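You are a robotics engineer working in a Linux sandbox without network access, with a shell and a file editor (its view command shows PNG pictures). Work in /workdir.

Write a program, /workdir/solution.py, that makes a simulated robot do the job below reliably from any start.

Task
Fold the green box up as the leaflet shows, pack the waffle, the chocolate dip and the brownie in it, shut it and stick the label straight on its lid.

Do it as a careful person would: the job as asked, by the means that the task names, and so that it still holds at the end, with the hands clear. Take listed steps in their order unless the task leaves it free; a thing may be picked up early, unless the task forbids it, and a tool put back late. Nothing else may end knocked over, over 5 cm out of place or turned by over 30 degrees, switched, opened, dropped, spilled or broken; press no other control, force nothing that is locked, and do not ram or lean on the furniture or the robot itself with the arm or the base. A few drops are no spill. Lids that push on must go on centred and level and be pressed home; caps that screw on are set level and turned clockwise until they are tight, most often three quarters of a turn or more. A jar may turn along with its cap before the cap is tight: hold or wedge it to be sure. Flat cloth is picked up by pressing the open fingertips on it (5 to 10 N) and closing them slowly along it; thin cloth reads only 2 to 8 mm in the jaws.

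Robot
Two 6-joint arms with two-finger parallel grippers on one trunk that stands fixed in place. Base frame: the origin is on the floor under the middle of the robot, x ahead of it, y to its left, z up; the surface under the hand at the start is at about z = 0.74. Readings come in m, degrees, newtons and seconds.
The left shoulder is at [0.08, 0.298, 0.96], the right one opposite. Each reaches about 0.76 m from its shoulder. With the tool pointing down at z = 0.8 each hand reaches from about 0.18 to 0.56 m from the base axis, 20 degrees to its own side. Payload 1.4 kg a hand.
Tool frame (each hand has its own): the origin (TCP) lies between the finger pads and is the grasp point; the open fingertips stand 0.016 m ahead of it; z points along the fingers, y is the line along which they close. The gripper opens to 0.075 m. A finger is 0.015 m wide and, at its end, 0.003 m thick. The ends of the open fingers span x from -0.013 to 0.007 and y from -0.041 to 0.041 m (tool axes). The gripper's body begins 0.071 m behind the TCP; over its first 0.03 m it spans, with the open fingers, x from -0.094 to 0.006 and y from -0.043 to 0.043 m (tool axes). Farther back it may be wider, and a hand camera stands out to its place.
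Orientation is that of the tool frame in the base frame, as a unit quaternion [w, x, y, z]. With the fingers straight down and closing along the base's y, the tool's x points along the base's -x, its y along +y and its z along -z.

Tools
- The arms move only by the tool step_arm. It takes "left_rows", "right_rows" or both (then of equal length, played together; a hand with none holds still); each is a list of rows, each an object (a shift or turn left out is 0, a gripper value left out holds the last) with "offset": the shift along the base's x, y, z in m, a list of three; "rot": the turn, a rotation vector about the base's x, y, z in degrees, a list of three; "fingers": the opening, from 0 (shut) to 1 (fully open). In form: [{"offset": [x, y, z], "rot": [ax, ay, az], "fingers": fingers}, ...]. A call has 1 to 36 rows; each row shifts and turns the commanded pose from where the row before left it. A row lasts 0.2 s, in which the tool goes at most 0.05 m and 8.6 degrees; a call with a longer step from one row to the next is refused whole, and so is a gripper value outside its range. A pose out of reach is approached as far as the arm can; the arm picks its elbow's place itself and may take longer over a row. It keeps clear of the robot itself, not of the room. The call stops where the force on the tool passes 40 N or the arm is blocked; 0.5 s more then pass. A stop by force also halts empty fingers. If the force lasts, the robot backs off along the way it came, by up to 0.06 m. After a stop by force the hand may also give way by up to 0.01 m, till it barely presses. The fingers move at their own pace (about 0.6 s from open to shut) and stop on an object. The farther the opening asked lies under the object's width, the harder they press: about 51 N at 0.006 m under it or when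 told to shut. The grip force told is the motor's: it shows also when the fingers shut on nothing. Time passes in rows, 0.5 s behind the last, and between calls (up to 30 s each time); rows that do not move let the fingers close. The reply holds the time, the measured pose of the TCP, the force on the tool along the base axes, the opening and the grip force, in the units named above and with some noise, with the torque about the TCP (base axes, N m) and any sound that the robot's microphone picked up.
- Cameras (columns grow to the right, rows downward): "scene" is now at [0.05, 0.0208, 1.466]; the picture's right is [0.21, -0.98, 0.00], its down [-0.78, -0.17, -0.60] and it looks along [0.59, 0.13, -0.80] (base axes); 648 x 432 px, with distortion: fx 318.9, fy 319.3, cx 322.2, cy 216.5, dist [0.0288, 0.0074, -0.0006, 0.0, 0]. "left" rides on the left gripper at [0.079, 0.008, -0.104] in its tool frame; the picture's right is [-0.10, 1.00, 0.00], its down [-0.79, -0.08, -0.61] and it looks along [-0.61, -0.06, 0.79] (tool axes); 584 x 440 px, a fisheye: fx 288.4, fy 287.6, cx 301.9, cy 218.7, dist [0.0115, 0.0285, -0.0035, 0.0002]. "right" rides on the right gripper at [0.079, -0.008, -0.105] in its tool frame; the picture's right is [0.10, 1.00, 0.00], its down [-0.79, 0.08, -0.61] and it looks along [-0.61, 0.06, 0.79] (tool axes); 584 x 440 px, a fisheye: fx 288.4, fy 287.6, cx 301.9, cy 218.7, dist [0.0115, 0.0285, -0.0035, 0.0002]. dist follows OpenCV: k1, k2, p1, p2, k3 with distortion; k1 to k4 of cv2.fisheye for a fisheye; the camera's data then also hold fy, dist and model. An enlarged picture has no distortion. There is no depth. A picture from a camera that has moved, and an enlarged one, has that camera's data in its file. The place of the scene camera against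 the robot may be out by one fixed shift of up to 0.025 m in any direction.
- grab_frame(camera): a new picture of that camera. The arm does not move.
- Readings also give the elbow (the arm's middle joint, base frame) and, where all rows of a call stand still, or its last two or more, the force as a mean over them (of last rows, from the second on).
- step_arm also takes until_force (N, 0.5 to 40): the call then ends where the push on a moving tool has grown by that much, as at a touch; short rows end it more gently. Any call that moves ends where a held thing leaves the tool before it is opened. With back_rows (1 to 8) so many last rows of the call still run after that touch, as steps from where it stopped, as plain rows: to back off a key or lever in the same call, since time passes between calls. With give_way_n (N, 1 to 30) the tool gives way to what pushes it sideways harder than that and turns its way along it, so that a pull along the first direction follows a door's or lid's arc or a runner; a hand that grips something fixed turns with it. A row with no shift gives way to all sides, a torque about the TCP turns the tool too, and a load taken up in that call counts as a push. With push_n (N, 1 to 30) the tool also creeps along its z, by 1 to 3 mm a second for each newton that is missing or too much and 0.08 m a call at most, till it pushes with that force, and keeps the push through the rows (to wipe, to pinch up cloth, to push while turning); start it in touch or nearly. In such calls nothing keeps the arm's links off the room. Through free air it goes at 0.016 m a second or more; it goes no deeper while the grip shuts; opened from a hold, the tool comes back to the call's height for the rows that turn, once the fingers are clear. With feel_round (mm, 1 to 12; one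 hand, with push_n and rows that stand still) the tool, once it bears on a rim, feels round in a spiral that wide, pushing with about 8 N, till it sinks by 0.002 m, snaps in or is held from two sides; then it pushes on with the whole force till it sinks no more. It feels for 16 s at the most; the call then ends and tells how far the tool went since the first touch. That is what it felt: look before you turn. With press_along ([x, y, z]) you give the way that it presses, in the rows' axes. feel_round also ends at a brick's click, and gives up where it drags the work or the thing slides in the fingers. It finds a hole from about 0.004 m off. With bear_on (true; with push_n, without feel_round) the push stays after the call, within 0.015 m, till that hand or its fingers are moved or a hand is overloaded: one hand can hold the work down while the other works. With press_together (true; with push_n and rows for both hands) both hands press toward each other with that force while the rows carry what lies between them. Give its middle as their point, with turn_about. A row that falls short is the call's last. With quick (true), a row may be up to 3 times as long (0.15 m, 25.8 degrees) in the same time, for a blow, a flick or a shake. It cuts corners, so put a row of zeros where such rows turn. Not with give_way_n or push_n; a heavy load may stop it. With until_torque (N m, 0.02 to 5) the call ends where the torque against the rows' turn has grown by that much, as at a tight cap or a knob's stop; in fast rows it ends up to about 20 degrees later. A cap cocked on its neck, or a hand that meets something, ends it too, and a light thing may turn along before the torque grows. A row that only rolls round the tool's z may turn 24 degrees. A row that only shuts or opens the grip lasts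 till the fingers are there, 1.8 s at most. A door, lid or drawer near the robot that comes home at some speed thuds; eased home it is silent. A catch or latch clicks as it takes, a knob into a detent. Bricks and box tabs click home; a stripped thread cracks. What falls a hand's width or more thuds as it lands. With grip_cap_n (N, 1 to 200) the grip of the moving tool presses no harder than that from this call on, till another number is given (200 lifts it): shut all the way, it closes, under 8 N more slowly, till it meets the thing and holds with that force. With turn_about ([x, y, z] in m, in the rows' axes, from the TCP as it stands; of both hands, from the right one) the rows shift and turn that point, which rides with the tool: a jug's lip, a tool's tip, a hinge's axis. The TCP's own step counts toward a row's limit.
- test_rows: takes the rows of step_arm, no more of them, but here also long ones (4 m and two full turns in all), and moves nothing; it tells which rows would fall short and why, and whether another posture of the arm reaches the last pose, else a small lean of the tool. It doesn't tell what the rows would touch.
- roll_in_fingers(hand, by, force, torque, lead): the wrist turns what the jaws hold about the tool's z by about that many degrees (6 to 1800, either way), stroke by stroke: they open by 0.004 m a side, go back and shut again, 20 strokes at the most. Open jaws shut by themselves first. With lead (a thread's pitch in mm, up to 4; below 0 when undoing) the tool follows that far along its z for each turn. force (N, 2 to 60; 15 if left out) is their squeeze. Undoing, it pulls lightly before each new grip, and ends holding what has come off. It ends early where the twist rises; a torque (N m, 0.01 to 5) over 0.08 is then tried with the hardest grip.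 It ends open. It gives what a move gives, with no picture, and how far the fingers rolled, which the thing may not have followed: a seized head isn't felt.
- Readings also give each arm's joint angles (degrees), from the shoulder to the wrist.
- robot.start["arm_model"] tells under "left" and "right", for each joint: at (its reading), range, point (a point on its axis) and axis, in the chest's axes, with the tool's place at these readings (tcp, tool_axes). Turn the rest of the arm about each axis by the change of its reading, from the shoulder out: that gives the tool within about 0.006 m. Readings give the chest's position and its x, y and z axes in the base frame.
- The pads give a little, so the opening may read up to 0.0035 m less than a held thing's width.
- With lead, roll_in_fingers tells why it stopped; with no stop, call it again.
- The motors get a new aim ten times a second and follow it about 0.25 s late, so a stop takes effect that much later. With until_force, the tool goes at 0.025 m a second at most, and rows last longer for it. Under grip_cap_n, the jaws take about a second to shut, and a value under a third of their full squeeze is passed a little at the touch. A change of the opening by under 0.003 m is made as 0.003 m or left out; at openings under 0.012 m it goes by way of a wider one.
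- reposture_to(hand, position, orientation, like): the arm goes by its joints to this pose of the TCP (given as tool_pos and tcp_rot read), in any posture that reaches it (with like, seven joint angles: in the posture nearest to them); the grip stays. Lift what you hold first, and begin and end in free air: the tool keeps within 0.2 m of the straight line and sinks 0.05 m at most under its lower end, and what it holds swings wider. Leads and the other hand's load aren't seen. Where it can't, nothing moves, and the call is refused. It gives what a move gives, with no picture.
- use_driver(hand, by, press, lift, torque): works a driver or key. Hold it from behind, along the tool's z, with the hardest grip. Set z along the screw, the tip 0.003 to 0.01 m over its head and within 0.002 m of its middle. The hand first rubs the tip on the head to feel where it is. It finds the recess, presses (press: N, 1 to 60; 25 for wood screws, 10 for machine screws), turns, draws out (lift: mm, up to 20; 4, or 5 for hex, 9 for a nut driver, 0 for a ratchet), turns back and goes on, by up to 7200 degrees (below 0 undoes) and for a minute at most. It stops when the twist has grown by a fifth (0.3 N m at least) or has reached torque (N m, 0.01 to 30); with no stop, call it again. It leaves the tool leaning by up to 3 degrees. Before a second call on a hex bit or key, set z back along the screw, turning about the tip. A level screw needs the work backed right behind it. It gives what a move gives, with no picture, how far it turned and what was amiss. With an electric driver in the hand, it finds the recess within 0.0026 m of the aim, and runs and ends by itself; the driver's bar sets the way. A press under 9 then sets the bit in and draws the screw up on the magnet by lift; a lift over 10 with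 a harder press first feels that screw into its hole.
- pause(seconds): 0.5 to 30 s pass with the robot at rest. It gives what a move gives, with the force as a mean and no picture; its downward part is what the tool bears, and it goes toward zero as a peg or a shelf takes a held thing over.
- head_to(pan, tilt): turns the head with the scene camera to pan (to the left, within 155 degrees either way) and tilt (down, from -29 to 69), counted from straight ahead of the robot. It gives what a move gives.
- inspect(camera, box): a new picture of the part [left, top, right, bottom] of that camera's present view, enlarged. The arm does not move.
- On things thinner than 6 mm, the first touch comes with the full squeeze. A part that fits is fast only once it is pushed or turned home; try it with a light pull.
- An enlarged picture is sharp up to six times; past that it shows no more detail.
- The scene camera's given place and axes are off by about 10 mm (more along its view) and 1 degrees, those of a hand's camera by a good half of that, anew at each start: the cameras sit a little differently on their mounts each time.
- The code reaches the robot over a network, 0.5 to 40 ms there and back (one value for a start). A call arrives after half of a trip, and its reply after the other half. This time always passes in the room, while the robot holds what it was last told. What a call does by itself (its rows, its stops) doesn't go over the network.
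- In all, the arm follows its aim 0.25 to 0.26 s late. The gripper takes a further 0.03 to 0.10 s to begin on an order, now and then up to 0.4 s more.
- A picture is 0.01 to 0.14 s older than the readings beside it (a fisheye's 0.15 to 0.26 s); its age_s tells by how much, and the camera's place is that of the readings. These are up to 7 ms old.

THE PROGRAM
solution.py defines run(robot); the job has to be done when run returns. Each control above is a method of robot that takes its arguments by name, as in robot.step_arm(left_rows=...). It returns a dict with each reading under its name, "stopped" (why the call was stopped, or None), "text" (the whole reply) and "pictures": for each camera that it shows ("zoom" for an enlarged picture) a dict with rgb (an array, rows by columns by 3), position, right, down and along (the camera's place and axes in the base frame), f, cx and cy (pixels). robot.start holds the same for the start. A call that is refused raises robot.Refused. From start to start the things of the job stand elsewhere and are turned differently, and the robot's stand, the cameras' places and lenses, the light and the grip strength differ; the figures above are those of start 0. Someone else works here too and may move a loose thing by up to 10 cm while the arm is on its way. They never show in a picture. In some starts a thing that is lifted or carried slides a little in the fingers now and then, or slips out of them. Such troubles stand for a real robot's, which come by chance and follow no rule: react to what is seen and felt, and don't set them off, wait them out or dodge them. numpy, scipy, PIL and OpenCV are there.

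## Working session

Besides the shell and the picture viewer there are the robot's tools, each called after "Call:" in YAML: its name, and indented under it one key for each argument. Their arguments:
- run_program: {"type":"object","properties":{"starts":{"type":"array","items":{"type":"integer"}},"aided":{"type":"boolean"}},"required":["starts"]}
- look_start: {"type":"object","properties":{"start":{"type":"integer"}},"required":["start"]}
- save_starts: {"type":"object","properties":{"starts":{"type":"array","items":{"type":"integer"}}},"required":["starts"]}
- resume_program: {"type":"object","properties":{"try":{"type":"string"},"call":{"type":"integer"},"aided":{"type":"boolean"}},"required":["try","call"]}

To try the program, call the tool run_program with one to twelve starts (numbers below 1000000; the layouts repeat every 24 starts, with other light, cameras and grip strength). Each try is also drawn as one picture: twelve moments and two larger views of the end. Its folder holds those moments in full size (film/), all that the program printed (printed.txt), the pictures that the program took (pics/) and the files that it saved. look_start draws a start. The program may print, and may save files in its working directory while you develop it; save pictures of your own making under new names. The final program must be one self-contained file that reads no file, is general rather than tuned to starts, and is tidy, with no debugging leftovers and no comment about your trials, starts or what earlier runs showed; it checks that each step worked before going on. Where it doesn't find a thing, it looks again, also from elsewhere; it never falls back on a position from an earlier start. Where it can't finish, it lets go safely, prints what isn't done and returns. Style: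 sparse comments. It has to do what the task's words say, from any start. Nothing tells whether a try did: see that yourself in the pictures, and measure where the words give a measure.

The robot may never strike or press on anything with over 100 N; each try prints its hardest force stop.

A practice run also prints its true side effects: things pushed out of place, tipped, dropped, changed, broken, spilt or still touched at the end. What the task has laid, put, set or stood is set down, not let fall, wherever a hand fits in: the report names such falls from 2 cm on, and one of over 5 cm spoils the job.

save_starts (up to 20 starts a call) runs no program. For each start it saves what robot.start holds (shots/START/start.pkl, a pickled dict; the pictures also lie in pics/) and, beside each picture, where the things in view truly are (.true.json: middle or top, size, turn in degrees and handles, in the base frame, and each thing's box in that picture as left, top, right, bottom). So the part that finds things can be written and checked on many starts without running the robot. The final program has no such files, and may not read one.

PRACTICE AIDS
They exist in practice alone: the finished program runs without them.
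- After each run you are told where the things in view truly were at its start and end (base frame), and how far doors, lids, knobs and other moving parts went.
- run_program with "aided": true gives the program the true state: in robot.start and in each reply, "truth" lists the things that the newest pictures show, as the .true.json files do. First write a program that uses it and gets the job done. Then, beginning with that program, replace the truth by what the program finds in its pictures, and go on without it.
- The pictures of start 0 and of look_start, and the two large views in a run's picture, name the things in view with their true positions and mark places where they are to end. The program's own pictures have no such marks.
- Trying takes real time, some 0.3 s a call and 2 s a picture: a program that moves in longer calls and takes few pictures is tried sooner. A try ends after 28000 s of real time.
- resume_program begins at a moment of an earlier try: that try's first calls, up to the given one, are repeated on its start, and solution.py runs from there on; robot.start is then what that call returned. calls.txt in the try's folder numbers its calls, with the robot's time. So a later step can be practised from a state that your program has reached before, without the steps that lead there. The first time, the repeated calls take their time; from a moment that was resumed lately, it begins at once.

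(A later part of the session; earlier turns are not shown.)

```bash
cd /workdir && cat src/30_calib.py src/50_job.py src/55_slide.py
```

```text
# ---------------------------------------------------------------- finding the blank, calibrating

def find_blank(view):
    """Rough pose of the flat blank, and how well its outline matches."""
    cell = 0.005
    xs, ys = np.arange(-0.2, 1.15, cell), np.arange(-0.85, 0.85, cell)
    grid = np.stack([*np.meshgrid(xs, ys), np.full((len(ys), len(xs)), TABLE)], -1)
    pixels = view.project(grid)
    green = ((view.sample(view.greenness, pixels) > 0.17) & view.within(pixels)).astype(np.float32)
    half, best = 66, (-1, None)
    for yaw in range(0, 360, 4):
        shape = np.zeros((2 * half + 1,) * 2, np.uint8)
        for _, _, _, outline in PANELS.values():
            cv2.fillPoly(shape, [np.round((outline @ rz(yaw).T)[:, :2] / cell + half).astype(np.int32)], 1)
        rim = cv2.dilate(shape, np.ones((9, 9), np.uint8)) - shape
        score = cv2.matchTemplate(green, shape.astype(np.float32) - rim, cv2.TM_CCORR) / shape.sum()
        row, col = np.unravel_index(score.argmax(), score.shape)
        if score[row, col] > best[0]:
            best = score[row, col], pose([xs[col + half], ys[row + half], TABLE + CARD], rz(yaw))
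    return best[1], best[0]


def outline_points(view, T, B, reach):
    """Where the blank's outline shows in the picture, near where it is expected."""
    P = apply(B, EDGE_POINT[EDGE_OPEN])
    p = view.project(P, T)
    along = view.project(P + 1e-3 * EDGE_ALONG[EDGE_OPEN] @ B[:3, :3].T, T) - p
    outward = view.project(P + 1e-3 * EDGE_OUT[EDGE_OPEN] @ B[:3, :3].T, T) - p
    n = np.c_[-along[:, 1], along[:, 0]] / (np.linalg.norm(along, axis=1, keepdims=True) + 1e-9)
    n *= np.sign(np.sum(n * outward, 1))[:, None]
    s = np.arange(-reach - 3, reach + 3.01, 0.5)
    scan = p[:, None] + n[:, None] * s[None, :, None]
    green, hue, light = (view.sample(layer, scan) for layer in (view.green, view.greenness, view.light))
    fall = green[:, 4:-8] - green[:, 8:-4]
    onto_table = (hue[:, :-12] > 0.15) & (hue[:, 12:] < 0.12) & (light[:, 12:] > 0.75 * light[:, :-12])
    i = np.argmax(fall * onto_table, 1)
    k = np.arange(len(P))
    good = (fall[k, i] > 5) & onto_table[k, i] & view.within(p, 6) & (i > 0) & (i < fall.shape[1] - 1)
    i = np.clip(i, 1, fall.shape[1] - 2)
    a, b, c = fall[k, i - 1], fall[k, i], fall[k, i + 1]
    offset = s[6:-6][i] + 0.5 * np.clip(0.5 * (a - c) / np.minimum(a - 2 * b + c, -1e-6), -1, 1)
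    return EDGE_POINT[EDGE_OPEN][good], (p + n * offset[:, None])[good], n[good]


def camera_from_blank(view, B, reaches=(30, 20, 10, 5, 3, 2)):
    """The camera's pose in the blank's frame, or None."""
    T = view.T
    for reach in reaches:
        P, seen, n = outline_points(view, T, B, reach)
        if len(P) < 60:
            return None
        P = apply(B, P)
        fit = least_squares(lambda x: np.r_[np.sum((view.project(P, nudge(T, x)) - seen) * n, 1), x * reach * 4],
                            np.zeros(6), loss="cauchy", f_scale=max(0.5, reach / 5), x_scale=[1, 1, 1, 4, 4, 4])
        T = nudge(T, fit.x)
    return inv(B) @ T if len(P) > 120 and np.median(np.abs(fit.fun)) < 0.35 else None


TIP_SEEN = np.array([[0.0042, -0.0393, 0.016], [0.0042, 0.0393, 0.016]])


def fingertips(views, mount):
    """The two open fingertips' pixels in a hand camera."""
    light = np.median([v.light for v in views], 0)
    tips = []
    for guess in views[0].project(TIP_SEEN, mount):
        x, y = np.round(guess).astype(int)
        patch = cv2.resize(light[y - 28:y + 29, x - 28:x + 29], None, fx=4, fy=4, interpolation=cv2.INTER_CUBIC)
        dark = (patch < (np.percentile(patch, 3) + np.percentile(patch, 60)) / 2).astype(np.uint8)
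        count, labels, stats, _ = cv2.connectedComponentsWithStats(dark)
        if count < 2:
            return None
        rows, cols = np.nonzero(labels == 1 + stats[1:, cv2.CC_STAT_AREA].argmax())
        if rows.min() < 4:
            return None
        tips.append((np.array([cols[rows < rows.min() + 6].mean(), rows.min() - 0.5]) + 0.5) / 4 - 0.5 + [x - 28, y - 28])
    return np.array(tips)


def calibrate(arms, sights, tips, scene_in_blank, scene_given, B):
    """Fit both arms' joint offsets, bases and camera mounts, and the blank's place, to the sights of the blank."""
    flex = {arm: [arm.flex(q, way) for q, way, _, _ in sights[arm]] for arm in arms}

    def unpack(x):
        blank = pose(B[:3, 3] + [x[0], x[1], 0], expm([0, 0, x[2]]) @ B[:3, :3])
        parts = []
        for arm, y in zip(arms, x[3:].reshape(2, 18)):
            shoulder = pose(arm.chain.points[1])
            parts.append((y[:6], nudge(shoulder, y[6:12]) @ inv(shoulder), nudge(arm.mount, y[12:]), y))
        return blank, parts

    def difference(A, C):
        return np.r_[(A[:3, 3] - C[:3, 3]) * 1000, logm(A[:3, :3] @ C[:3, :3].T) * 180]

    def residuals(x):
        blank, parts = unpack(x)
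        r = [difference(blank @ scene_in_blank, scene_given) * [0.05, 0.05, 0.05, 0.2, 0.2, 0.2]]
        for arm, (offsets, base, mount, y) in zip(arms, parts):
            for (q, _, seen, _), bend in zip(sights[arm], flex[arm]):
                r.append(difference(base @ arm.chain.fk(q + offsets + bend) @ mount, blank @ seen))
            if tips[arm] is not None:
                r.append((sights[arm][0][3].project(TIP_SEEN, mount) - tips[arm]).ravel())
            r.append(y * np.repeat([30, 30, 120, 60, 70, 70], 3))
        return np.concatenate(r)

    fit = least_squares(residuals, np.zeros(39), loss="soft_l1", x_scale=0.01)
    blank, parts = unpack(fit.x)
    for arm, (offsets, base, mount, _) in zip(arms, parts):
        arm.offsets, arm.base, arm.mount = offsets, base, mount
        arm.goal = arm.true_pose(arm.aim)
    return blank, fit


def slid(B, x):
    return pose(B[:3, 3] + [x[0], x[1], 0], expm([0, 0, x[2]]) @ B[:3, :3])


def fit_flat(view, B, reaches=(20, 10, 5, 3)):
    """The flat blank's place on the table, refined from its outline; None if it isn't there."""
    for reach in reaches:
        P, seen, n = outline_points(view, view.T, B, reach)
        if len(P) < 60:
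            return None
        fit = least_squares(lambda x: np.sum((view.project(apply(slid(B, x), P)) - seen) * n, 1),
                            np.zeros(3), loss="cauchy", f_scale=max(0.5, reach / 5), x_scale=[1, 1, 5])
        B = slid(B, fit.x)
    return B if np.median(np.abs(fit.fun)) < 1.0 else None
# ---------------------------------------------------------------- the job

def tool(tip, along, camera):
    """Tool pose with the fingertips at tip, the fingers along `along` and the camera's side toward `camera`."""
    z = unit(along)
    x = unit(np.asarray(camera, float) - z * np.dot(camera, z))
    R = np.array([x, np.cross(z, x), z]).T
    return pose(np.asarray(tip, float) - R @ TIP, R)


def mm(*values):
    return np.array(values, float) / 1000


class Cell(Rig):
    """The robot with its cameras."""

    def __init__(self, robot):
        super().__init__(robot)
        self.scene_fix = np.eye(4)
        self.B = None
        self.angles = {}

    def force(self, *newtons):
        return self.B[:3, :3] @ np.array(newtons, float)

    def rest_pose(self, arm):
        return pose([0.24, -0.47 * arm.side, 0.99], rz(-25 * arm.side) @ DOWN)

    def park(self, arms=None, fingers=None):
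        self.play({arm: arm.route([lifted(arm.goal, 0.16), self.rest_pose(arm)]) for arm in arms or self.arms}, fingers)

    def approach(self, arm, T, fingers, clear=0.11, tolerance=0.0015, via=()):
        """Up, across at a height of `clear` over the table, and down to T, slowly at the end."""
        path = arm.route([lifted(stop, clear) for stop in (arm.goal, *via, T)] + [raised(T, 0.025)])
        if self.play({arm: path + line(path[-1], T, 0.006, 3)}, fingers, {arm: np.zeros(3)}) and tolerance:
            self.settle([arm], tolerance)

    def scene(self):
        view = View(self.robot.grab_frame(camera="scene")["pictures"]["scene"])
        view.T = self.scene_fix @ view.T
        return view

    def zoom(self, points, margin=12):
        """An enlarged scene picture of these points."""
        pixels = self.wide.project(points)
        low = np.maximum(pixels.min(0) - margin, 0)
        high = np.minimum(pixels.max(0) + margin, self.wide.size - 1)
        view = View(self.robot.inspect(camera="scene", box=[int(v) for v in (*low, *high)])["pictures"]["zoom"])
        view.T = self.scene_fix @ view.T
        return view

    def hand_view(self, arm):
        view = View(self.robot.grab_frame(camera=arm.hand)["pictures"][arm.hand])
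        view.T = arm.T @ arm.mount
        return view

    def sight_poses(self, arm, B):
        """Varied poses from which the hand's camera sees the blank."""
        rng = np.random.default_rng(3)
        middle = apply(B, mm(0, 50, 0))
        poses = []
        for roll in (-75, -50, -25, 0, 0, 25, 50, 75, 95):
            for _ in range(300):
                R = (rx(arm.side * rng.uniform(-5, 50)) @ ry(rng.uniform(-40, 15))
                     @ rz(arm.side * (roll + rng.uniform(-12, 12))) @ DOWN)
                T = pose([rng.uniform(0.28, 0.48), -arm.side * rng.uniform(-0.06, 0.2), rng.uniform(0.865, 0.90)], R)
                eye = T @ arm.mount
                look = eye[:3, 2]
                spot = eye[:3, 3] + look * (TABLE - eye[2, 3]) / min(look[2], -0.01)
                if (look[2] < -0.55 and eye[2, 3] > 0.9 and np.linalg.norm(spot - middle) < 0.15
                        and arm.reaches(line(poses[-1] if poses else self.rest_pose(arm), T, 0.1, 25)) is not None):
                    poses.append(T)
                    break
        return poses

    def calibrate(self):
        self.robot.head_to(pan=0, tilt=57)
        self.park(fingers=1.0)
        self.scene_fix = np.eye(4)
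        self.wide = self.scene()
        given = self.wide.T
        B, match = find_blank(self.wide)
        scene_in_blank = camera_from_blank(self.wide, B)
        if scene_in_blank is None:
            raise Trouble("the flat box was not found")
        sights, tips = {}, {}
        for arm in self.arms:
            sights[arm] = []
            for T in self.sight_poses(arm, B):
                self.play({arm: line(arm.goal, T, 0.045, 7.5) + [T]})
                view = self.hand_view(arm)
                seen = camera_from_blank(view, B)
                if seen is not None:
                    sights[arm].append((arm.q.copy(), arm.way.copy(), seen, view))
            self.park([arm])
            tips[arm] = fingertips([s[3] for s in sights[arm]], arm.mount)
        self.B, fit = calibrate(self.arms, sights, tips, scene_in_blank, given, B)
        self.scene_fix = self.B @ scene_in_blank @ inv(given)
        self.wide.T = self.scene_fix @ given
        note("calibrated", [len(s) for s in sights.values()], [t is not None for t in tips.values()], np.median(np.abs(fit.fun)))
# ---------------------------------------------------------------- sliding the blank

HUB = mm(0, 45, 0)
# Near the panels' corners the table holds the blank least against a fingertip that presses on it.
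SPOTS = mm(*[(s * u, v, 0) for s in (-1, 1) for u, v in (
    (88, -117), (90, -61), (90, 61), (82, 130), (76, 249), (175, 46), (175, -46), (128, 92), (128, -92), (120, 195))])


def yaw_of(T):
    return np.degrees(np.arctan2(T[1, 0], T[0, 0]))


class Slider(Cell):
    def pressing(self, arm, point):
        return arm.eased(tool(point, (0.1, 0.3 * arm.side, -1), (-1, 0, 0)), np.array([0, -1.0, 0]))

    def drag_tracks(self, poses):
        """Two spots of the blank, well apart, that the left and the right hand can follow through these poses."""
        tracks = np.array([apply(B, SPOTS) for B in poses])
        costs = []
        for arm in self.arms:
            reach = np.linalg.norm(tracks[..., :2] - arm.chain.points[0, :2], axis=-1)
            costs.append((np.maximum(reach - 0.43, 0) + 5 * np.maximum(max(0.31, self.table_front + 0.025) - tracks[..., 0], 0)
                          + 5 * np.maximum(0.1 - distance(self.feeder, FEEDER, tracks), 0)).max(0) + self.tried)
        apart = tracks[:, :, None] - tracks[:, None]
        cost = (costs[0][:, None] + costs[1] + 3 * np.maximum(0.15 - apart[..., 1].min(0), 0)
                - 0.3 * np.minimum(np.linalg.norm(apart[0], axis=-1), 0.3))
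        chosen = list(np.unravel_index(cost.argmin(), cost.shape))
        self.tried[chosen] += 0.008
        return {arm: tracks[:, k] for arm, k in zip(self.arms, chosen)}

    def drag(self, route):
        """Presses two fingertips on the blank and takes it through these poses."""
        tracks = self.drag_tracks([self.B] + through(self.B, route, 0.01, 3))
        paths = {arm: [self.pressing(arm, point) for point in track] for arm, track in tracks.items()}
        first = {arm: path[0] for arm, path in paths.items()}
        self.play({arm: arm.route([lifted(arm.goal, 0.1), raised(T, 0.1), raised(T, 0.025)]) for arm, T in first.items()},
                  0.0, grip_cap_n=200)
        self.go(first, step=0.006)
        down = np.array([0, 0, -12.0])
        self.bear({arm: down for arm in self.arms}, 3)
        start = {arm: -arm.lag * [1, 1, 0] for arm in self.arms}
        lead = dict(start)
        count = len(paths[self.left])
        for k in [*range(1, count, 6), *[count - 1] * 3]:
            self.play({arm: [shifted(T, lead[arm]) for T in path[k:k + 6]] + [shifted(path[k:k + 6][-1], lead[arm])] for arm, path in paths.items()},
                      loads={arm: down + 3.5 * unit(track[k] - track[k - 1]) for arm, track in tracks.items()})
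            late = {arm: (arm.lag - lead[arm] + start[arm]) * [1, 1, 0] for arm in self.arms}
            self.trace("dragged %s" % np.round([1000 * np.linalg.norm(v) for v in late.values()]))
            lead = {arm: np.clip(lead[arm] + 0.8 * late[arm], -0.03, 0.03) for arm in self.arms}
            if k + 6 >= count and max(np.linalg.norm(v) for v in late.values()) < 0.003:
                break
        self.play({arm: [arm.T] * 3 + [raised(arm.T, dz) for dz in (0.01, 0.03)] for arm in self.arms},
                  loads={arm: np.zeros(3) for arm in self.arms})
        self.park()
```

```bash
cd /workdir && cat src/56_food.py src/57_layout.py src/80_main.py
```

```text
# ---------------------------------------------------------------- food
# A thing's frame lies on the table under its middle, with x along its length.

FOOD = {"waffle": mm(120, 56, 18), "chocolate dip": mm(52, 52, 17), "brownie": mm(65, 45, 16)}
FEEDER = mm(120, 118, 75)
GENTLE = 4.0


def grid(xs, ys):
    return np.array([(x, y, 0) for x in xs for y in ys], float)


def patch(size, step=0.012):
    return grid(*(np.linspace(-a / 2, a / 2, int(a / step) + 2) for a in size[:2]))


def distance(F, size, P):
    """How far these points lie outside a thing's footprint."""
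    Q = np.abs(apply(inv(F), P)[..., :2]) - size[:2] / 2
    return beyond(Q[..., 0], Q[..., 1])


def grasp(turn, lean, along=0):
    """The hand in a thing's frame: jaws across its width at turn 0, leaning toward the camera's side."""
    low = 3 + 7 * abs(np.sin(np.radians(lean)))
    return pose(R=rz(turn)) @ tool(mm(along + (9 - low) * tan(lean), 0, low), (tan(lean), 0, -1), (-1, 0, 0))


def span(name, G):
    return FOOD[name][int(abs(G[1, 1]) > 0.7)]


class Packer(Slider):
    def can_take(self, name, F, G):
        """Whether the left hand can go to this grasp with its open fingers clear of the other food."""
        fingers = apply(F @ G, grid((-0.02, 0, 0.008), (-0.043, -0.035, 0.035, 0.043)) + TIP)
        return (all(distance(P, FOOD[other], fingers).min() > 0.003 for other, P in self.food.items() if other != name)
                and self.left.comfort(F @ G)[1] > 2)

    def packing(self, name, F):
        """The grasp for this food, and the hand's pose that sets it down in the box; None if there is none."""
        if name == "waffle":
            tilted = pose(mm(-22, 26, 0)) @ hinge(mm(0, -28, 0), (1, 0, 0), np.radians(14))
            choices = [(grasp(turn, lean), tilted @ grasp(final, lean)) for lean in (0, 8, 16, 24) for turn in (0, 180) for final in (0, 180)]
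        elif name == "brownie":
            choices = [(grasp(turn, lean), pose(mm(-32, -25, 0), rz(90)) @ grasp(0, lean)) for lean in (14, 10, 18) for turn in (90, 270)]
        else:
            tilted = pose(mm(44, -25, 0)) @ hinge(mm(-22, 0, 0), (0, -1, 0), np.radians(6)) @ pose(R=rz(90))
            ahead = np.degrees(np.arctan2(F[1, 3] - 0.3, F[0, 3] - 0.06)) - yaw_of(F)
            choices = [(grasp(ahead + turn, lean), tilted @ grasp(0, lean)) for lean in (14, 18) for turn in (0, 30, -30, 60, -60, 90)]
        return next(((G, T) for G, T in choices if self.can_take(name, F, G) and self.left.comfort(self.packing_place @ T)[1] > 2), None)

    def grasps(self, name):
        """Any grasps that serve to move this food on the table, the best first."""
        turns = range(0, 360, 20) if name == "chocolate dip" else (0, 180, 90, 270) if name == "brownie" else (0, 180)
        leans = (0, 14, -14, 28, -28, 38, -38, 46)
        for along in (0, -20, 20, -40, 40) if name == "waffle" else (0,):
            yield from (G for lean in leans for turn in turns for G in [grasp(turn, lean, along)] if self.can_take(name, self.food[name], G))

    def free_places(self, name, taken):
        """Places on the table for this food that are clear of the points `taken`, the nearest first."""
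        now, size = self.food[name], FOOD[name]
        others = [apply(F, patch(FOOD[other] + 0.02)) for other, F in self.food.items() if other != name]
        taken = np.concatenate([taken] + others)
        places = [pose([x, y, TABLE], rz(yaw_of(now) + turn)) for turn in range(-90, 91, 30)
                  for x in np.arange(self.table_front + 0.04, 0.6, 0.02) for y in np.arange(0.15, self.table_left - 0.03, 0.02)]
        for F in sorted(places, key=lambda F: gap(F, now) @ np.array([1, 0.001]) + 0.5 * abs(F[0, 3] - 0.42)):
            x, y, _ = apply(F, patch(size, 1)).T
            if x.min() > self.table_front + 0.015 and y.max() < self.table_left - 0.025 and distance(F, size, taken).min() > 0.012:
                yield F

    def take_up(self, name, G):
        """Looks again from just above, then grips gently; False if the food isn't in the jaws."""
        arm = self.left
        self.approach(arm, raised(self.food[name] @ G, 0.04), 1.0, tolerance=None)
        before = self.food[name]
        if not self.look_closely(name) or gap(before, self.food[name])[0] > 0.015 or not self.can_take(name, self.food[name], G):
            return False
        T = self.food[name] @ G
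        self.go({arm: raised(T, 0.026)}, tolerance=0.002)
        self.go({arm: T}, step=0.005, tolerance=0.0015)
        self.grip(arm, 0.0, grip_cap_n=GENTLE)
        self.trace("gripped " + name, arm)
        if -0.017 < arm.width - span(name, G) < 0.006:
            return self.go({arm: raised(arm.goal, 0.03)}, step=0.01)
        self.grip(arm, 1.0)
        return False

    def set_down(self, T, clear, opening):
        """Carries the food to the hand's pose T and lets go; False if it left the jaws on the way."""
        arm, width = self.left, self.left.width
        path = arm.route([lifted(arm.goal, clear), lifted(T, clear)])
        held = self.play({arm: path}) and arm.width > width - 0.008
        if held:
            self.settle([arm], 0.002)
            held = self.go({arm: raised(T, 0.022)}, step=0.012, tolerance=0.002) and self.go({arm: T}, step=0.004, tolerance=0.0015)
        self.trace("set down", arm)
        self.grip(arm, min(1.0, (width + opening) / OPEN))
        return held

    def move_aside(self, name, taken):
        """Moves food to a free place, if possible one from which it can be packed."""
        grasps = list(islice(self.grasps(name), 6))
        if not grasps:
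            return self.pull_in(name, taken)
        places = ((F, G) for F in self.free_places(name, taken) for G in grasps if self.can_take(name, F, G))
        first = next(places, None)
        if first is None:
            raise Trouble("there is no free place for the %s" % name)
        F, G = next((found for found in chain([first], islice(places, 400)) if self.packing(name, found[0])), first)
        if self.take_up(name, G) and self.set_down(F @ G, 0.04, 0.02):
            self.food[name] = F
        self.go({self.left: raised(self.left.goal, 0.05)}, step=0.012)

    def pull_in(self, name, taken):
        """Draws food that is too far off for a grasp toward the robot, with a fingertip lightly on its top."""
        arm, size = self.left, FOOD[name]
        shoulder = np.r_[arm.chain.points[0, :2], TABLE + size[2]]

        def touch():
            spots = apply(self.food[name], patch(np.maximum(size - [0.045, 0.036, 0], 0.002), 1) + [0, 0, size[2]])
            spot = min(spots, key=lambda p: np.linalg.norm(p - shoulder))
            out = unit(spot - shoulder)
            poses = [tool(spot, out * tan(lean) - [0, 0, 1], -out) @ pose(mm(-6, 0, 0)) for lean in range(20, 55, 2)]
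            return next((T for T in poses if arm.comfort(T)[1] > 2), poses[-1]), spot

        T, spot = touch()
        way = np.array([0.5, max(spot[1], self.B[1, 3] + 0.27), spot[2]]) - spot
        lane = np.concatenate([apply(shifted(self.food[name], k * way), patch(size + 0.03)) for k in np.linspace(0, 1.2, 9)])
        for other, F in self.food.items():
            if other != name and distance(F, FOOD[other], lane).min() < 0 and next(self.grasps(other), None) is not None:
                return self.move_aside(other, np.r_[taken, lane])
        self.approach(arm, raised(T, 0.03), 0.0, clear=0.06, tolerance=None)
        if self.look_closely(name):
            T, _ = touch()
            self.go({arm: raised(T, 0.008)}, step=0.008, tolerance=0.002)
            self.go({arm: T}, step=0.003, loads={arm: [0, 0, -2]})
            self.trace("touch", arm)
            self.go({arm: shifted(T, 0.1 * way)}, step=0.006, loads={arm: 1.5 * unit(way) - [0, 0, 2]})
            self.go({arm: shifted(T, way)}, step=0.01)
            self.trace("pulled", arm)
        self.go({arm: raised(arm.T, 0.05)}, step=0.012, loads={arm: np.zeros(3)})

    def pack(self, name):
        arm = self.left
        G, T = self.packing(name, self.food[name])
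        if not self.take_up(name, G):
            return
        T = self.B @ T
        if self.set_down(T, 0.095, 0.008):
            if name == "waffle":
                self.play({arm: [shifted(T, self.force(0, -0.002, 0.004))] * 2})
                self.grip(arm, (FOOD[name][1] - 0.006) / OPEN)
                self.trace("pushed", arm)
                self.grip(arm, (FOOD[name][1] + 0.004) / OPEN)
        self.go({arm: [shifted(arm.goal, -d * T[:3, 2]) for d in (0.025, 0.1)]}, step=0.012)
# ---------------------------------------------------------------- making room

BLANK = np.r_[EDGE_POINT[EDGE_OPEN][::2], grid(np.arange(-0.2, 0.21, 0.04), (-0.03, 0.01, 0.04)),
              grid(np.arange(-0.12, 0.13, 0.04), np.arange(-0.1, 0.23, 0.04))]


def elbow_room(side, wide):
    """Where the fingers work beside the flat blank, in the box frame."""
    return np.r_[grid(side * np.arange(0.24, 0.245 + wide + 0.005, 0.005), np.arange(-0.015, 0.08, 0.015)),
                 grid(side * np.arange(0.15, 0.165 + wide, 0.01), np.arange(-0.15, 0.17, 0.02))]


class Arranger(Packer):
    def choose_place(self):
        """Where the box is folded: lid away from the robot, and far enough from the feeder."""
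        x = max(0.422, self.table_front + 0.07)
        for y in np.arange(0.05, 0.22, 0.005):
            self.place = pose([x, y, TABLE + CARD], rz(-90))
            if (distance(self.feeder, FEEDER, apply(self.place, elbow_room(1, 0.048))).min() > 0
                    and distance(self.feeder, FEEDER, apply(self.place, BLANK)).min() > 0.02):
                break
        self.packing_place = self.place

    def slide_route(self):
        """Poses that take the blank to its place: to a spot with room, round, and on."""
        start, goal = (np.r_[apply(T, HUB)[:2], yaw_of(T)] for T in (self.B, self.place))
        turn = wrap(goal[2] - start[2])
        now = apply(self.B, BLANK)
        room = min(0.02, distance(self.feeder, FEEDER, now).min() - 0.002)
        farthest = max(now[:, 0].max(), apply(self.place, BLANK)[:, 0].max()) + 0.012
        best = np.inf, None
        for by in (turn, turn - 360 * np.sign(turn))[:1 + (abs(turn) > 100)]:
            end = np.r_[goal[:2], start[2] + by]
            routes = [[start, end]] + [[start, (x, y, start[2] + early * by), (x, y, end[2]), end] for early in (0, 0.3)
                                       for x in goal[0] + np.array([-0.03, 0, 0.03]) for y in np.arange(-0.04, 0.22, 0.025)]
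            for route in routes:
                stops = [pose([x, y, TABLE + CARD], rz(yaw)) @ pose(-HUB) for a, b in zip(route, route[1:])
                         for x, y, yaw in np.linspace(a, b, int(np.linalg.norm(np.subtract(b, a) * [50, 50, 0.15])) + 2)[1:]]
                swept = np.array([apply(T, BLANK) for T in stops])
                cost = (len(stops) + 4000 * max(0, room - distance(self.feeder, FEEDER, swept).min())
                        + 3000 * max(0, swept[..., 0].max() - farthest) + 100 * swept[..., 1].max())
                if cost < best[0]:
                    best = cost, stops
        return best[1]

    def needed(self, route):
        return np.concatenate([apply(T, BLANK) for T in route] + [apply(self.place, elbow_room(-1, 0.022))])

    def arrange(self):
        """Clears the food out of the blank's way and slides the blank to its place."""
        self.tried = np.zeros(len(SPOTS))
        for _ in range(30):
            route = self.slide_route()
            taken = self.needed(route)
            blocking = [name for name, F in self.food.items() if distance(F, FOOD[name], taken).min() < 0.005]
            d, a = gap(self.B, self.place)
            if blocking:
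                taken = np.r_[taken, apply(self.B, BLANK)]
                self.move_aside(max(blocking, key=lambda name: self.food[name][1, 3]), taken)
                self.park([self.left])
                self.survey()
            elif d > 0.009 or a > 3:
                turned = np.cumsum([gap(A, B)[1] for A, B in zip([self.B] + route, route)])
                self.drag([T for T, by in zip(route, turned) if by <= turned[-1] / (turned[-1] // 62 + 1) + 3])
                self.look_flat()
            else:
                return
        raise Trouble("the flat box can't be brought to a place for folding")
# ---------------------------------------------------------------- the whole job

class Job(Labeller):
    def until(self, step, arm, crease, low, high=360, tries=4):
        """Repeats a step till this crease is seen between these angles."""
        for self.attempt in range(tries):
            if low < self.angles[crease] < high:
                return
            step(arm)
            self.park([arm])
            self.look(crease)
        if not low < self.angles[crease] < high:
            raise Trouble("the box's %s panel stays at %.0f degrees" % (crease, self.angles[crease]))

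    def fold_left(self):
        L, R = self.arms
        self.hold(R, (-0.55, 0, -1))
        self.look()
        self.until(self.crease_back_ear, L, "bearL", 83)
        self.until(self.lift_front_ear, L, "fearL", 9)
        self.until(self.lift_front_wall, L, "front", 15, tries=2)
        self.until(self.flatten_front_ear, L, "fearL", -90, 12)
        self.mark("wall20")
        self.until(self.overbend_front_wall, L, "front", 78)
        self.until(self.crease_front_ear, L, "fearL", 84)
        self.until(self.lift_side, L, "outerL", 25)
        self.let_go(R)
        self.park([R])

    def fold_right(self):
        L, R = self.arms
        self.hold(L, (0.3, 0.65, -1), 23, 17)
        self.look()
        self.until(self.crease_back_ear, R, "bearR", 83)
        self.until(self.crease_front_ear, R, "fearR", 84)
        self.until(self.lift_side, R, "outerR", 25)
        self.until(self.right_front_wall, R, "front", 84)

    def lock_sides(self):
        L, R = self.arms
        self.raise_back_wall(R)
        self.go({L: L.goal @ pose([0, 0, -0.12])})
        self.park([L])
        self.look("back")
        if self.angles["back"] < 80:
            raise Trouble("the back wall is not up")
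        self.mark("free")
        self.roll_side(L)
        if self.clicks < 2:
            raise Trouble("the left side is not locked")
        self.release(R, 0.25, 0.07)
        self.park([R])
        self.look()
        self.mark("left")
        self.roll_side(R)
        if self.clicks < 2:
            raise Trouble("the right side is not locked")
        self.release(R)
        self.release(L)
        self.park()
        self.look()

    def pack_food(self):
        self.packing_place = self.B
        for name in FOOD:
            for _ in range(7):
                self.survey()
                if name not in self.food:
                    break
                if self.packing(name, self.food[name]):
                    self.pack(name)
                else:
                    self.move_aside(name, apply(self.B, patch(mm(330, 200))))
                self.park([self.left])
            else:
                raise Trouble("the %s is not in the box" % name)

    def fold_wing(self, arm):
        if self.angles["wing" + "LR"[arm.side > 0]] < 40:
            self.swing_wing(arm)
            self.park([arm])
            self.look("wing" + "LR"[arm.side > 0])
        self.squeeze_wing(arm)

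    def fold_wings(self):
        L, R = self.arms
        places = [pose([x, 0.02, TABLE + CARD], rz(-90)) for x in max(0.425, self.place[0, 3]) + np.array([0, 0.015, 0.03])]
        self.hold_side(L)
        self.turn_box(L, next((B for B in places if self.label_plan(B)), places[0]))
        self.bear({L: [0, 0, -16]})
        self.look()
        self.until(self.fold_wing, R, "wingR", 84)
        self.release(L)
        self.park([L])
        self.look()
        self.hold_side(R)
        self.look()
        self.until(self.fold_wing, L, "wingL", 84)

    def shut_lid(self):
        L, R = self.arms
        self.swing_tuck(L)
        self.release(R)
        self.clasp_lid(R)
        self.park([L])
        self.lower_lid(R)
        self.park([R])
        self.look("lid")
        self.until(self.press_lid, R, "lid", 88, tries=2)

    def stick_label(self):
        self.park()
        self.survey()
        arm, style = self.label_plan(self.B) or (self.right, (40, 45, 1))
        note("label plan", arm.hand, style)
        if not self.peel_label(arm, style):
            raise Trouble("the label was not picked up")
        self.lay_label(arm, style)
        self.park()
        self.survey()
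        self.rub_label()
        self.park()
        self.look()

    def work(self):
        for step in (self.calibrate, self.survey, self.choose_place, self.arrange, self.fold_left, self.fold_right,
                     self.lock_sides, self.pack_food, self.fold_wings, self.shut_lid, self.stick_label):
            step()
            self.mark(step.__name__)
```

```bash
cd /workdir && cat src/60_fold.py src/70_lid.py
```

```text
# ---------------------------------------------------------------- folding

class Folder(Arranger):
    """Moves that fold the box. Places are in mm in the box frame; s is -1 on the left and 1 on the right."""

    def at(self, tip, along, camera=(0, -1, 0), finger=None, width=OPEN):
        """Tool pose; with `finger` (a direction), the tip of the finger on that side goes to `tip`."""
        T = tool(mm(*tip), along, camera)
        if finger is not None:
            T = T @ pose([0, -width / 2 * np.sign(T[:3, 1] @ finger), 0])
        return self.B @ T

    def on_panel(self, name, angles, tip, along, camera):
        return panel_poses(self.B, angles)[name] @ tool(mm(*tip), along, camera)

    def turning(self, T, point, axis, torque):
        """The force at the fingertips that puts this torque on a crease."""
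        axis = self.force(*axis)
        lever = apply(T, TIP) - apply(self.B, mm(*point))
        lever -= axis * (lever @ axis)
        return torque * np.cross(axis, lever) / (lever @ lever)

    def hold(self, arm, along, u=30, v=20, newtons=18):
        T = self.at((arm.side * u, v, 0), along)
        self.approach(arm, raised(T, 0.007), 0.0, tolerance=None)
        self.go({arm: T}, step=0.003)
        self.bear({arm: [0, 0, -newtons]})

    def let_go(self, arm, up=0.11):
        self.bear({arm: np.zeros(3)}, 3)
        self.go({arm: raised(arm.goal, up)})

    def edge_stroke(self, arm, crease, v, length, angle, last, reach, firm):
        """Catches a side flap's edge with one pad and swings the flap up about its crease.

        Up to the angle `firm` only friction lifts the edge, so the pad keeps pressing inward."""
        s, holder = arm.side, self.other(arm)
        hold = holder.load.copy()
        harder = min(self.attempt, 2)

        def pad(x, z):
            lean = 7 if length < 100 else np.interp(x, [110, 135], [7, 1])
            return arm.eased(self.at((s * (crease + x), v, z), (-s * tan(lean), 0, -1), finger=(s, 0, 0)), self.B[:3, 0])

        def push(points, newtons, step, down=0):
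            inward = self.force(-s * newtons, 0, 0)
            self.go({arm: [pad(*p) for p in points]}, step=step,
                    loads={arm: inward - [0, 0, down], holder: hold - 0.45 * inward})

        x, z = polar(angle, length)
        if z < 16:
            newtons, z = 7 + harder, max(0, z - 8)
            self.approach(arm, pad(x + 10, 5), 1.0, tolerance=0.005)
            push([(x + 9, -2), (x + 6, -3)], 0, 0.003, 3.5 + 0.7 * harder)
            push([(x + 2, -3), (x - 2, -3)], newtons, 0.003, 3.5 + 0.7 * harder)
            push([(x - 2, 7 + z), polar(15, length - 2)], newtons, 0.003)
            push([polar(a, length - 4) for a in np.linspace(20, firm, 3)], newtons * (0.85 if last > 60 else 0.4), 0.005)
        else:
            self.approach(arm, pad(x + 14, max(3, z - 18)), 1.0, tolerance=0.005)
            push([(x - 4, max(3, z - 18))], 3, 0.004)
        ahead = [a for a in np.linspace(firm + 6, last, int(last - firm) // 10 + 1) if a > angle]
        push([polar(a, reach) for a in ahead[:2]], 0, 0.006)
        push([polar(a, reach) for a in ahead[1:]], 0, 0.008)
        return pad

    def crease_back_ear(self, arm):
        name = "bear" + "LR"[arm.side > 0]
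        pad = self.edge_stroke(arm, 100, 84, 56.3, self.angles[name], 175, 42, 36)
        self.bear({arm: [0, 0, -6]})
        self.trace("flat", arm)
        self.go({arm: [pad(*polar(a, r)) for a, r in ((160, 44), (130, 46), (100, 50), (80, 60), (80, 90))]},
                step=0.015, loads={arm: np.zeros(3)})

    def lift_front_ear(self, arm):
        pad = self.edge_stroke(arm, 100, -90, 56.3, self.angles["fear" + "LR"[arm.side > 0]], 47, 45, 28)
        self.go({arm: [pad(62, 25), pad(66, 60)]}, step=0.012)

    def lift_front_wall(self, arm):
        """Takes the raised ear as a handle, bends the front wall up by it and lays the ear flat again."""
        s, name = arm.side, "fear" + "LR"[arm.side > 0]

        def leaning(wall, lean):
            return self.on_panel(name, {"front": wall, name: 55}, (s * 126, -92, -0.8), (-s, tan(lean), 0), (0, -1, 0))

        lean = max((12, 15, 18, 21), key=lambda lean: min(arm.comfort(leaning(wall, lean))[1] for wall in (0, 56)))
        T = leaning(0, lean)
        lower = apply(inv(self.B), apply(T, TIP) - 0.015 * T[:3, 1] * np.sign(T[2, 1])) * 1000

        def under(x, z):
            return shifted(T, self.force(s * (100 + x) - lower[0], 0, z - lower[2]) / 1000)

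        self.approach(arm, under(68, 5), 0.4, tolerance=0.003)
        self.go({arm: [under(50, 5), under(40, 8), T]}, step=0.006)
        self.grip(arm, 0.0)
        self.go({arm: [leaning(a, lean) for a in (10, 20, 30, 40, 50, 56, 45, 35, 25)]}, turn=4)
        self.grip(arm, 0.4)
        self.go({arm: arm.goal @ pose([0, 0, -0.045])})

    def flatten_front_ear(self, arm):
        s, name = arm.side, "fear" + "LR"[arm.side > 0]
        wall = self.angles["front"] - 4

        def tip(w):
            p = apply(panel_poses(np.eye(4), {"front": wall, name: w})[name], mm(s * 146, -100, 1)) * 1000
            return self.at(p, (-s * 0.25, 0, -1))

        self.approach(arm, tip(45), 0.0, tolerance=None)
        self.go({arm: [tip(w) for w in (30, 15, 0, -8, -8, 15, 45)]}, step=0.005)

    def overbend_front_wall(self, arm):
        s = arm.side

        def tip(x, z, lean):
            return self.at((s * 40, -61.6 - x, z), (0, tan(lean), -1), (s, 0, 0))

        def arc(angles, radius, lean, torque):
            path = [tip(*polar(a, radius), lean) for a in angles]
            self.go({arm: path}, step=0.008, loads={arm: self.turning(path[-1], (0, -61.6, 0), (-1, 0, 0), torque)})

        first = self.angles["front"]
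        x, z = polar(first, 67.7)
        self.approach(arm, tip(x + 20, max(6, z - 22), 25), 0.0, tolerance=0.004)
        self.go({arm: tip(x - 3, max(6, z - 22), 25)}, step=0.006)
        for angles in ((20, 35), (50, 65), (80, 95), (110, 125)):
            if angles[0] > first - 5:
                arc(angles, 54, 24, 0.3 if angles[0] > 1.6 * first else 0.08)
        arc((135, 145), 56, 15, 0.4)
        for torque in (0.9, 1.15, 1.35, 1.55):
            arc((163,), 56, 15, torque)
            _, y, z = apply(inv(self.B) @ arm.T, TIP) - mm(0, -61.6, 0)
            self.trace("flat", arm)
            if np.degrees(np.arctan2(z, y)) < 18.5 or np.linalg.norm(arm.force) > 33:
                break
        self.go({arm: [tip(*polar(a, 54), 15) for a in (155, 140)]}, step=0.01, loads={arm: np.zeros(3)})
        self.go({arm: [tip(*polar(a, 54), 15) for a in (120, 100, 85)] + [tip(25, 60, 10), tip(25, 100, 10)]}, step=0.015)

    def crease_front_ear(self, arm):
        """Sweeps the upright ear round with a fingertip, low down so that the wall isn't pushed over."""
        s, wall = arm.side, min(self.angles["front"], 86) - 4

        def tip(w, up=0, off=4):
            (c, n), roll = polar(w, 1), np.interp(w, [10, 90], [70, 50])
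            front, out = np.interp(w, [0, 40, 100, 150], [0.6, 0.45, 0, -0.3]), np.interp(w, [0, 60, 120, 170], [0, 0.25, 0.3, 0.2])
            ahead, inward = polar(roll, 1)
            z = 11 + up + max(0, 35 * n * np.cos(np.radians(wall)))
            return self.at((s * (100 + 35 * c + off * n), -61.6 + 35 * n - off * c, z), (-s * out, front, -1),
                           (-s * inward, -ahead, -front * ahead - out * inward))

        first = self.angles["fear" + "LR"[s > 0]] - 8
        self.approach(arm, tip(first, off=15), 0.0, tolerance=0.004)
        for last, newtons in ((30, 1), (90, 1.3), (150, 2.2), (180, 2.5)):
            if last > first:
                c, n = polar(last, newtons)
                self.go({arm: [tip(w) for w in np.linspace(first, last, int(last - first) // 10 + 2)]}, step=0.01,
                        loads={arm: self.force(-s * n, c, 0)})
                first = last
        self.trace("flat", arm)
        self.go({arm: [tip(w, up) for w, up in ((160, 0), (140, 15), (115, 35), (95, 55), (80, 85))]}, step=0.015,
                loads={arm: np.zeros(3)})

    def lift_side(self, arm):
        pad = self.edge_stroke(arm, 103.3, 0, 139.2, self.angles["outer" + "LR"[arm.side > 0]], 98, 122, 29)
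        self.trace("up", arm)
        self.go({arm: [pad(*polar(a, r)) for a, r in ((70, 124), (55, 128), (42, 140), (40, 165), (50, 190))]}, step=0.02)

    def raise_back_wall(self, arm):
        """Pinches the back ear's corner lightly, so that it pivots between the pads, and carries it round."""
        s, name, holder = arm.side, "bear" + "LR"[arm.side > 0], self.other(arm)

        def pinch(wall):
            """The ear is turned in a little on the way, so that the fingers pass the front ear."""
            square, turned = (panel_poses(self.B, {"back": wall, name: w})[name] for w in (90, np.interp(wall, [30, 70], [90, 103])))
            T = tool(apply(square, mm(s * 145, 102, -0.8)), self.force(0, tan(np.interp(wall, [0, 90], [12, 52])), -1), self.force(0, -1, 0))
            return turned @ inv(square) @ arm.eased(T, self.B[:3, 0]) @ pose(mm(-1, 0, 8))

        self.approach(arm, pinch(0), 0.4, tolerance=0.002)
        self.grip(arm, 0.0, grip_cap_n=24)
        torque = 0.6
        for wall in (15, 30, 45, 60, 75, 90):
            pull = self.turning(pinch(wall), (0, 61.6, 0), (1, 0, 0), torque)
            self.go({arm: [pinch(wall - 7), pinch(wall)]}, step=0.005, loads={arm: pull, holder: [*(-0.7 * pull[:2]), -24]})
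            torque = np.clip(torque + 6 * arm.lag @ unit(pull), 0.3, 1.1)
        self.play({arm: [arm.T] * 4}, loads={arm: [0, 0, -18], holder: np.zeros(3)})

    def right_front_wall(self, arm):
        def tip(v):
            return self.at((arm.side * 65, v, 45), (-arm.side * 0.2, tan(25), -1), (arm.side, 0, 0))

        self.approach(arm, tip(-90 - 60 * np.cos(np.radians(self.angles["front"]))), 0.0, tolerance=None)
        self.go({arm: tip(-68)}, step=0.006, loads={arm: self.force(0, 2, 0)})
        self.trace("righted", arm)
        self.go({arm: [tip(-85), raised(tip(-85), 0.05)]}, step=0.012, loads={arm: np.zeros(3)})

    def roll_side(self, arm):
        """One fingertip pushes the side up and over; the other then backs the outer wall while the jaws close."""
        s, width, self.clicks = arm.side, 0.05, 0

        def tip(a, z, lean=30):
            return self.at((s * a, -5, z), (-s * tan(lean), tan(25 + min(lean, 0) / 3), -1), finger=(-s, 0, 0), width=width)

        def push(poses, a, z):
            self.go({arm: poses}, step=0.008, turn=3, loads={arm: self.force(s * a, 0, z)})

        def about(centre, radius, angle):
            return np.add(centre, polar(angle, radius))

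        first = self.angles["outer" + "LR"[s > 0]]
        a, z = about((103.3, 0), 139.2, first)
        self.approach(arm, tip(a + 16, z - 22), width / OPEN, clear=0.16, tolerance=None)
        push([tip(*about((108, 0), 112, w)) for w in np.linspace(first + 5, 90, 6)], -1.5, 0)
        push([tip(*about((104, 68), 43, w)) for w in (105, 120, 135)], -3, -3)
        push([tip(*about((103, 70), 42, w)) for w in (150, 165, 180)], 0, -4)
        push([tip(60, 55, 20), tip(59, 40, 10), tip(64, 25, 0), tip(69, 14, -12)], 0, -2)
        self.grip(arm, 0.0, grip_cap_n=35)
        self.trace("shut", arm)
        self.grip(arm, 0.0, grip_cap_n=10)
        self.go({arm: tip(75, 22, 0)}, step=0.004, turn=3, loads={arm: np.zeros(3)})
        for cap, down in ((10, 14), (16, 24), (22, 30)):
            self.grip(arm, 0.0, grip_cap_n=cap)
            self.bear({arm: [0, 0, -down]})
            self.trace("down %s" % self.clicks, arm)
            if self.clicks >= 2 and down > 20:
                break
        self.play({arm: [arm.T] * 3}, loads={arm: [0, 0, -15]})
        self.grip(arm, 0.0, grip_cap_n=40)

    def release(self, arm, fingers=0.42, back=0.09):
        """Opens the jaws and draws the hand back along the fingers."""
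        self.play({arm: [arm.T] * 3}, loads={arm: np.zeros(3)})
        self.grip(arm, fingers, grip_cap_n=200)
        self.go({arm: arm.goal @ pose([0, 0, -back])})
# ---------------------------------------------------------------- shutting the lid

class Shutter(Folder):
    def spot(self, name, point, **angles):
        """A point of a panel, in the box frame, with some creases at other angles than they are now."""
        return apply(panel_poses(np.eye(4), {**self.angles, **angles})[name], mm(*point)) * 1000

    def hold_side(self, arm):
        T = self.at((arm.side * 99.5, -22, 45), (0, tan(42), -1))
        self.approach(arm, T, 0.42, clear=0.1)
        self.grip(arm, 0.0, grip_cap_n=35)
        self.play({arm: [arm.T] * 4}, loads={arm: [0, 0, -16]})

    def swing_wing(self, arm):
        """Pinches a wing and turns it about its crease, which puts no load on the lid's hinge."""
        s, name = arm.side, "wing" + "LR"[arm.side > 0]

        def pinch(w):
            return self.on_panel(name, {**self.angles, name: w}, (s * 121, 196, -0.8), (-s * tan(55), -1, 0), (s, 0, 0))

        first = self.angles[name]
        self.approach(arm, pinch(first) @ pose(mm(0, 0, -50)), 0.45, clear=0.19, tolerance=None)
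        self.go({arm: pinch(first)}, step=0.012, tolerance=0.002)
        self.grip(arm, 0.0, grip_cap_n=35)
        self.trace("pinched", arm)
        self.go({arm: [pinch(w) for w in np.linspace(first, 105, 8)[1:]]}, turn=5)
        self.trace("swung", arm)
        self.go({arm: [pinch(w) for w in (90, 75, 60)]})
        self.grip(arm, 0.45, grip_cap_n=200)
        self.go({arm: arm.goal @ pose(mm(0, 0, -55))})

    def squeeze_wing(self, arm):
        """One finger pushes the wing past square; the jaws then press it flat on the lid."""
        s, holder, width = arm.side, self.other(arm), 0.068
        hold = holder.load.copy()
        lid = dict(self.angles)

        def jaws(u, ahead=-4):
            return self.on_panel("lid", lid, (s * u, 196, ahead), (-s * tan(55), -1, 0), (s, 0, 0))

        self.approach(arm, jaws(150), width / OPEN, clear=0.19, tolerance=0.002)
        for u, newtons in ((105, 1.5), (68, 2.5)):
            push = self.force(-s * newtons, 0, 0)
            self.go({arm: jaws(u)}, step=0.008, loads={arm: push, holder: hold - 0.5 * push})
        self.trace("past", arm)
        self.go({arm: jaws(66, 4)}, step=0.004, loads={arm: np.zeros(3), holder: hold})
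        self.grip(arm, 0.012 / OPEN, grip_cap_n=200)
        self.trace("squeezed", arm)
        self.grip(arm, 1.0)
        self.go({arm: [jaws(66, 32), jaws(150, 32)]}, step=0.012)

    def turn_box(self, arm, goal):
        """Slides the box to `goal` by the wall that this hand holds."""
        held = inv(self.B) @ arm.T
        self.play({arm: [arm.T] * 2}, loads={arm: [0, 0, -3]})
        self.go({arm: [B @ held for B in line(self.B, goal, 0.012, 5)]}, tolerance=0.003)
        self.B = arm.T @ inv(held)

    def swing_tuck(self, arm):
        def pinch(w):
            return self.on_panel("tuck", {**self.angles, "tuck": w}, (arm.side * 50, 286, -0.8), (-arm.side * tan(50), -1, 0), (arm.side, 0, 0))

        first = self.angles["tuck"]
        self.approach(arm, pinch(first) @ pose(mm(0, 0, -55)), 0.45, clear=0.2, tolerance=None)
        self.go({arm: pinch(first)}, step=0.012, tolerance=0.002)
        self.grip(arm, 0.0, grip_cap_n=35)
        self.trace("pinched", arm)
        self.go({arm: [pinch(w) for w in np.linspace(first, 83, 8)[1:]]}, turn=5, loads={arm: self.force(0, 1, -2)})
        self.bear({arm: self.force(0, -0.5, -3)}, 2)
        self.trace("swung", arm)

    def astride(self, arm, lid, depth, roll, width, off=0):
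        """Jaws across the lid's end, the rear fingertip on the lid; roll tips the hand back from the lid's plane."""
        s = arm.side
        hand = rx(-roll) @ np.array([[-s * tan(35), -1, 0], [s, 0, 0]]).T
        T = self.on_panel("lid", {**self.angles, "lid": lid}, (s * 20, 249.1 - depth, -CARD * 1000 - off), *hand.T)
        return T @ pose([0, width / 2 * np.sign(T[:3, 1] @ self.force(0, -1, -0.5)), 0])

    def clasp_lid(self, arm):
        """Takes the bent tuck flap over from the other hand and squeezes it against the lid."""
        other, width = self.other(arm), 0.053
        lid = np.degrees((61.6 - 37 - 1000 * apply(inv(self.B) @ other.T, TIP)[1]) / 119.4)
        self.approach(arm, self.astride(arm, lid, -15, 0, width, 7), width / OPEN, clear=0.25, tolerance=0.002)
        self.go({arm: self.astride(arm, lid, -3, 0, width, 7)}, step=0.004)
        self.go({arm: self.astride(arm, lid, 4, 0, width, 6)}, step=0.004, loads={arm: [0, 0, -4], other: np.zeros(3)})
        self.grip(other, 0.4, grip_cap_n=200)
        self.go({other: other.goal @ pose(mm(0, 0, -45))})
        self.trace("handed", arm)
        self.go({arm: self.astride(arm, lid, 15, 0, width)}, step=0.004, loads={arm: [0, 0, -2]})
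        for width in (0.045, 0.036):
            self.play({arm: [self.astride(arm, lid, 15, 0, width)] * 2}, width / OPEN)
        self.trace("clasped", arm)

    def lower_lid(self, arm):
        """Swings the clasped lid down, then rolls the hand over the rear fingertip so that the flap opens inside the box."""
        width = 0.036
        for lid, newtons in ((15, 3.5), (30, 4), (45, 2.5), (66, 2)):
            self.go({arm: self.astride(arm, lid, 15, 0, width)}, turn=4, loads={arm: [0, 0, -newtons]})
            self.trace("lid %d" % lid, arm)
        for lid, roll, wider, newtons in ((69, 20, 0.04, 3), (72, 42, 0.046, 4), (77, 70, 0.05, 5), (88, 88, 0.04, 7)):
            path = line(arm.goal, self.astride(arm, lid, 20, roll, wider), 0.005, 4)
            self.play({arm: path}, np.linspace(width, wider, len(path) + 1)[1:] / OPEN, {arm: [0, 0, -newtons]})
            width = wider
            self.trace("roll %d" % lid, arm)
        self.let_go(arm, 0.06)

    def press_lid(self, arm):
        def tip(lid):
            return self.at(self.spot("lid", (arm.side * 30, 228, -1.6), lid=lid, back=90), (-arm.side * 0.3, 0.15, -1))

        first = min(self.angles["lid"], 88)
        self.approach(arm, raised(tip(first), 0.008), 0.0, clear=0.16, tolerance=0.002)
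        self.go({arm: [tip(lid) for lid in np.linspace(first, 91, 4)]}, step=0.005, loads={arm: [0, 0, -2]})
        self.bear({arm: [0, 0, -12]})
        self.trace("pressed", arm)
        self.let_go(arm, 0.06)
```

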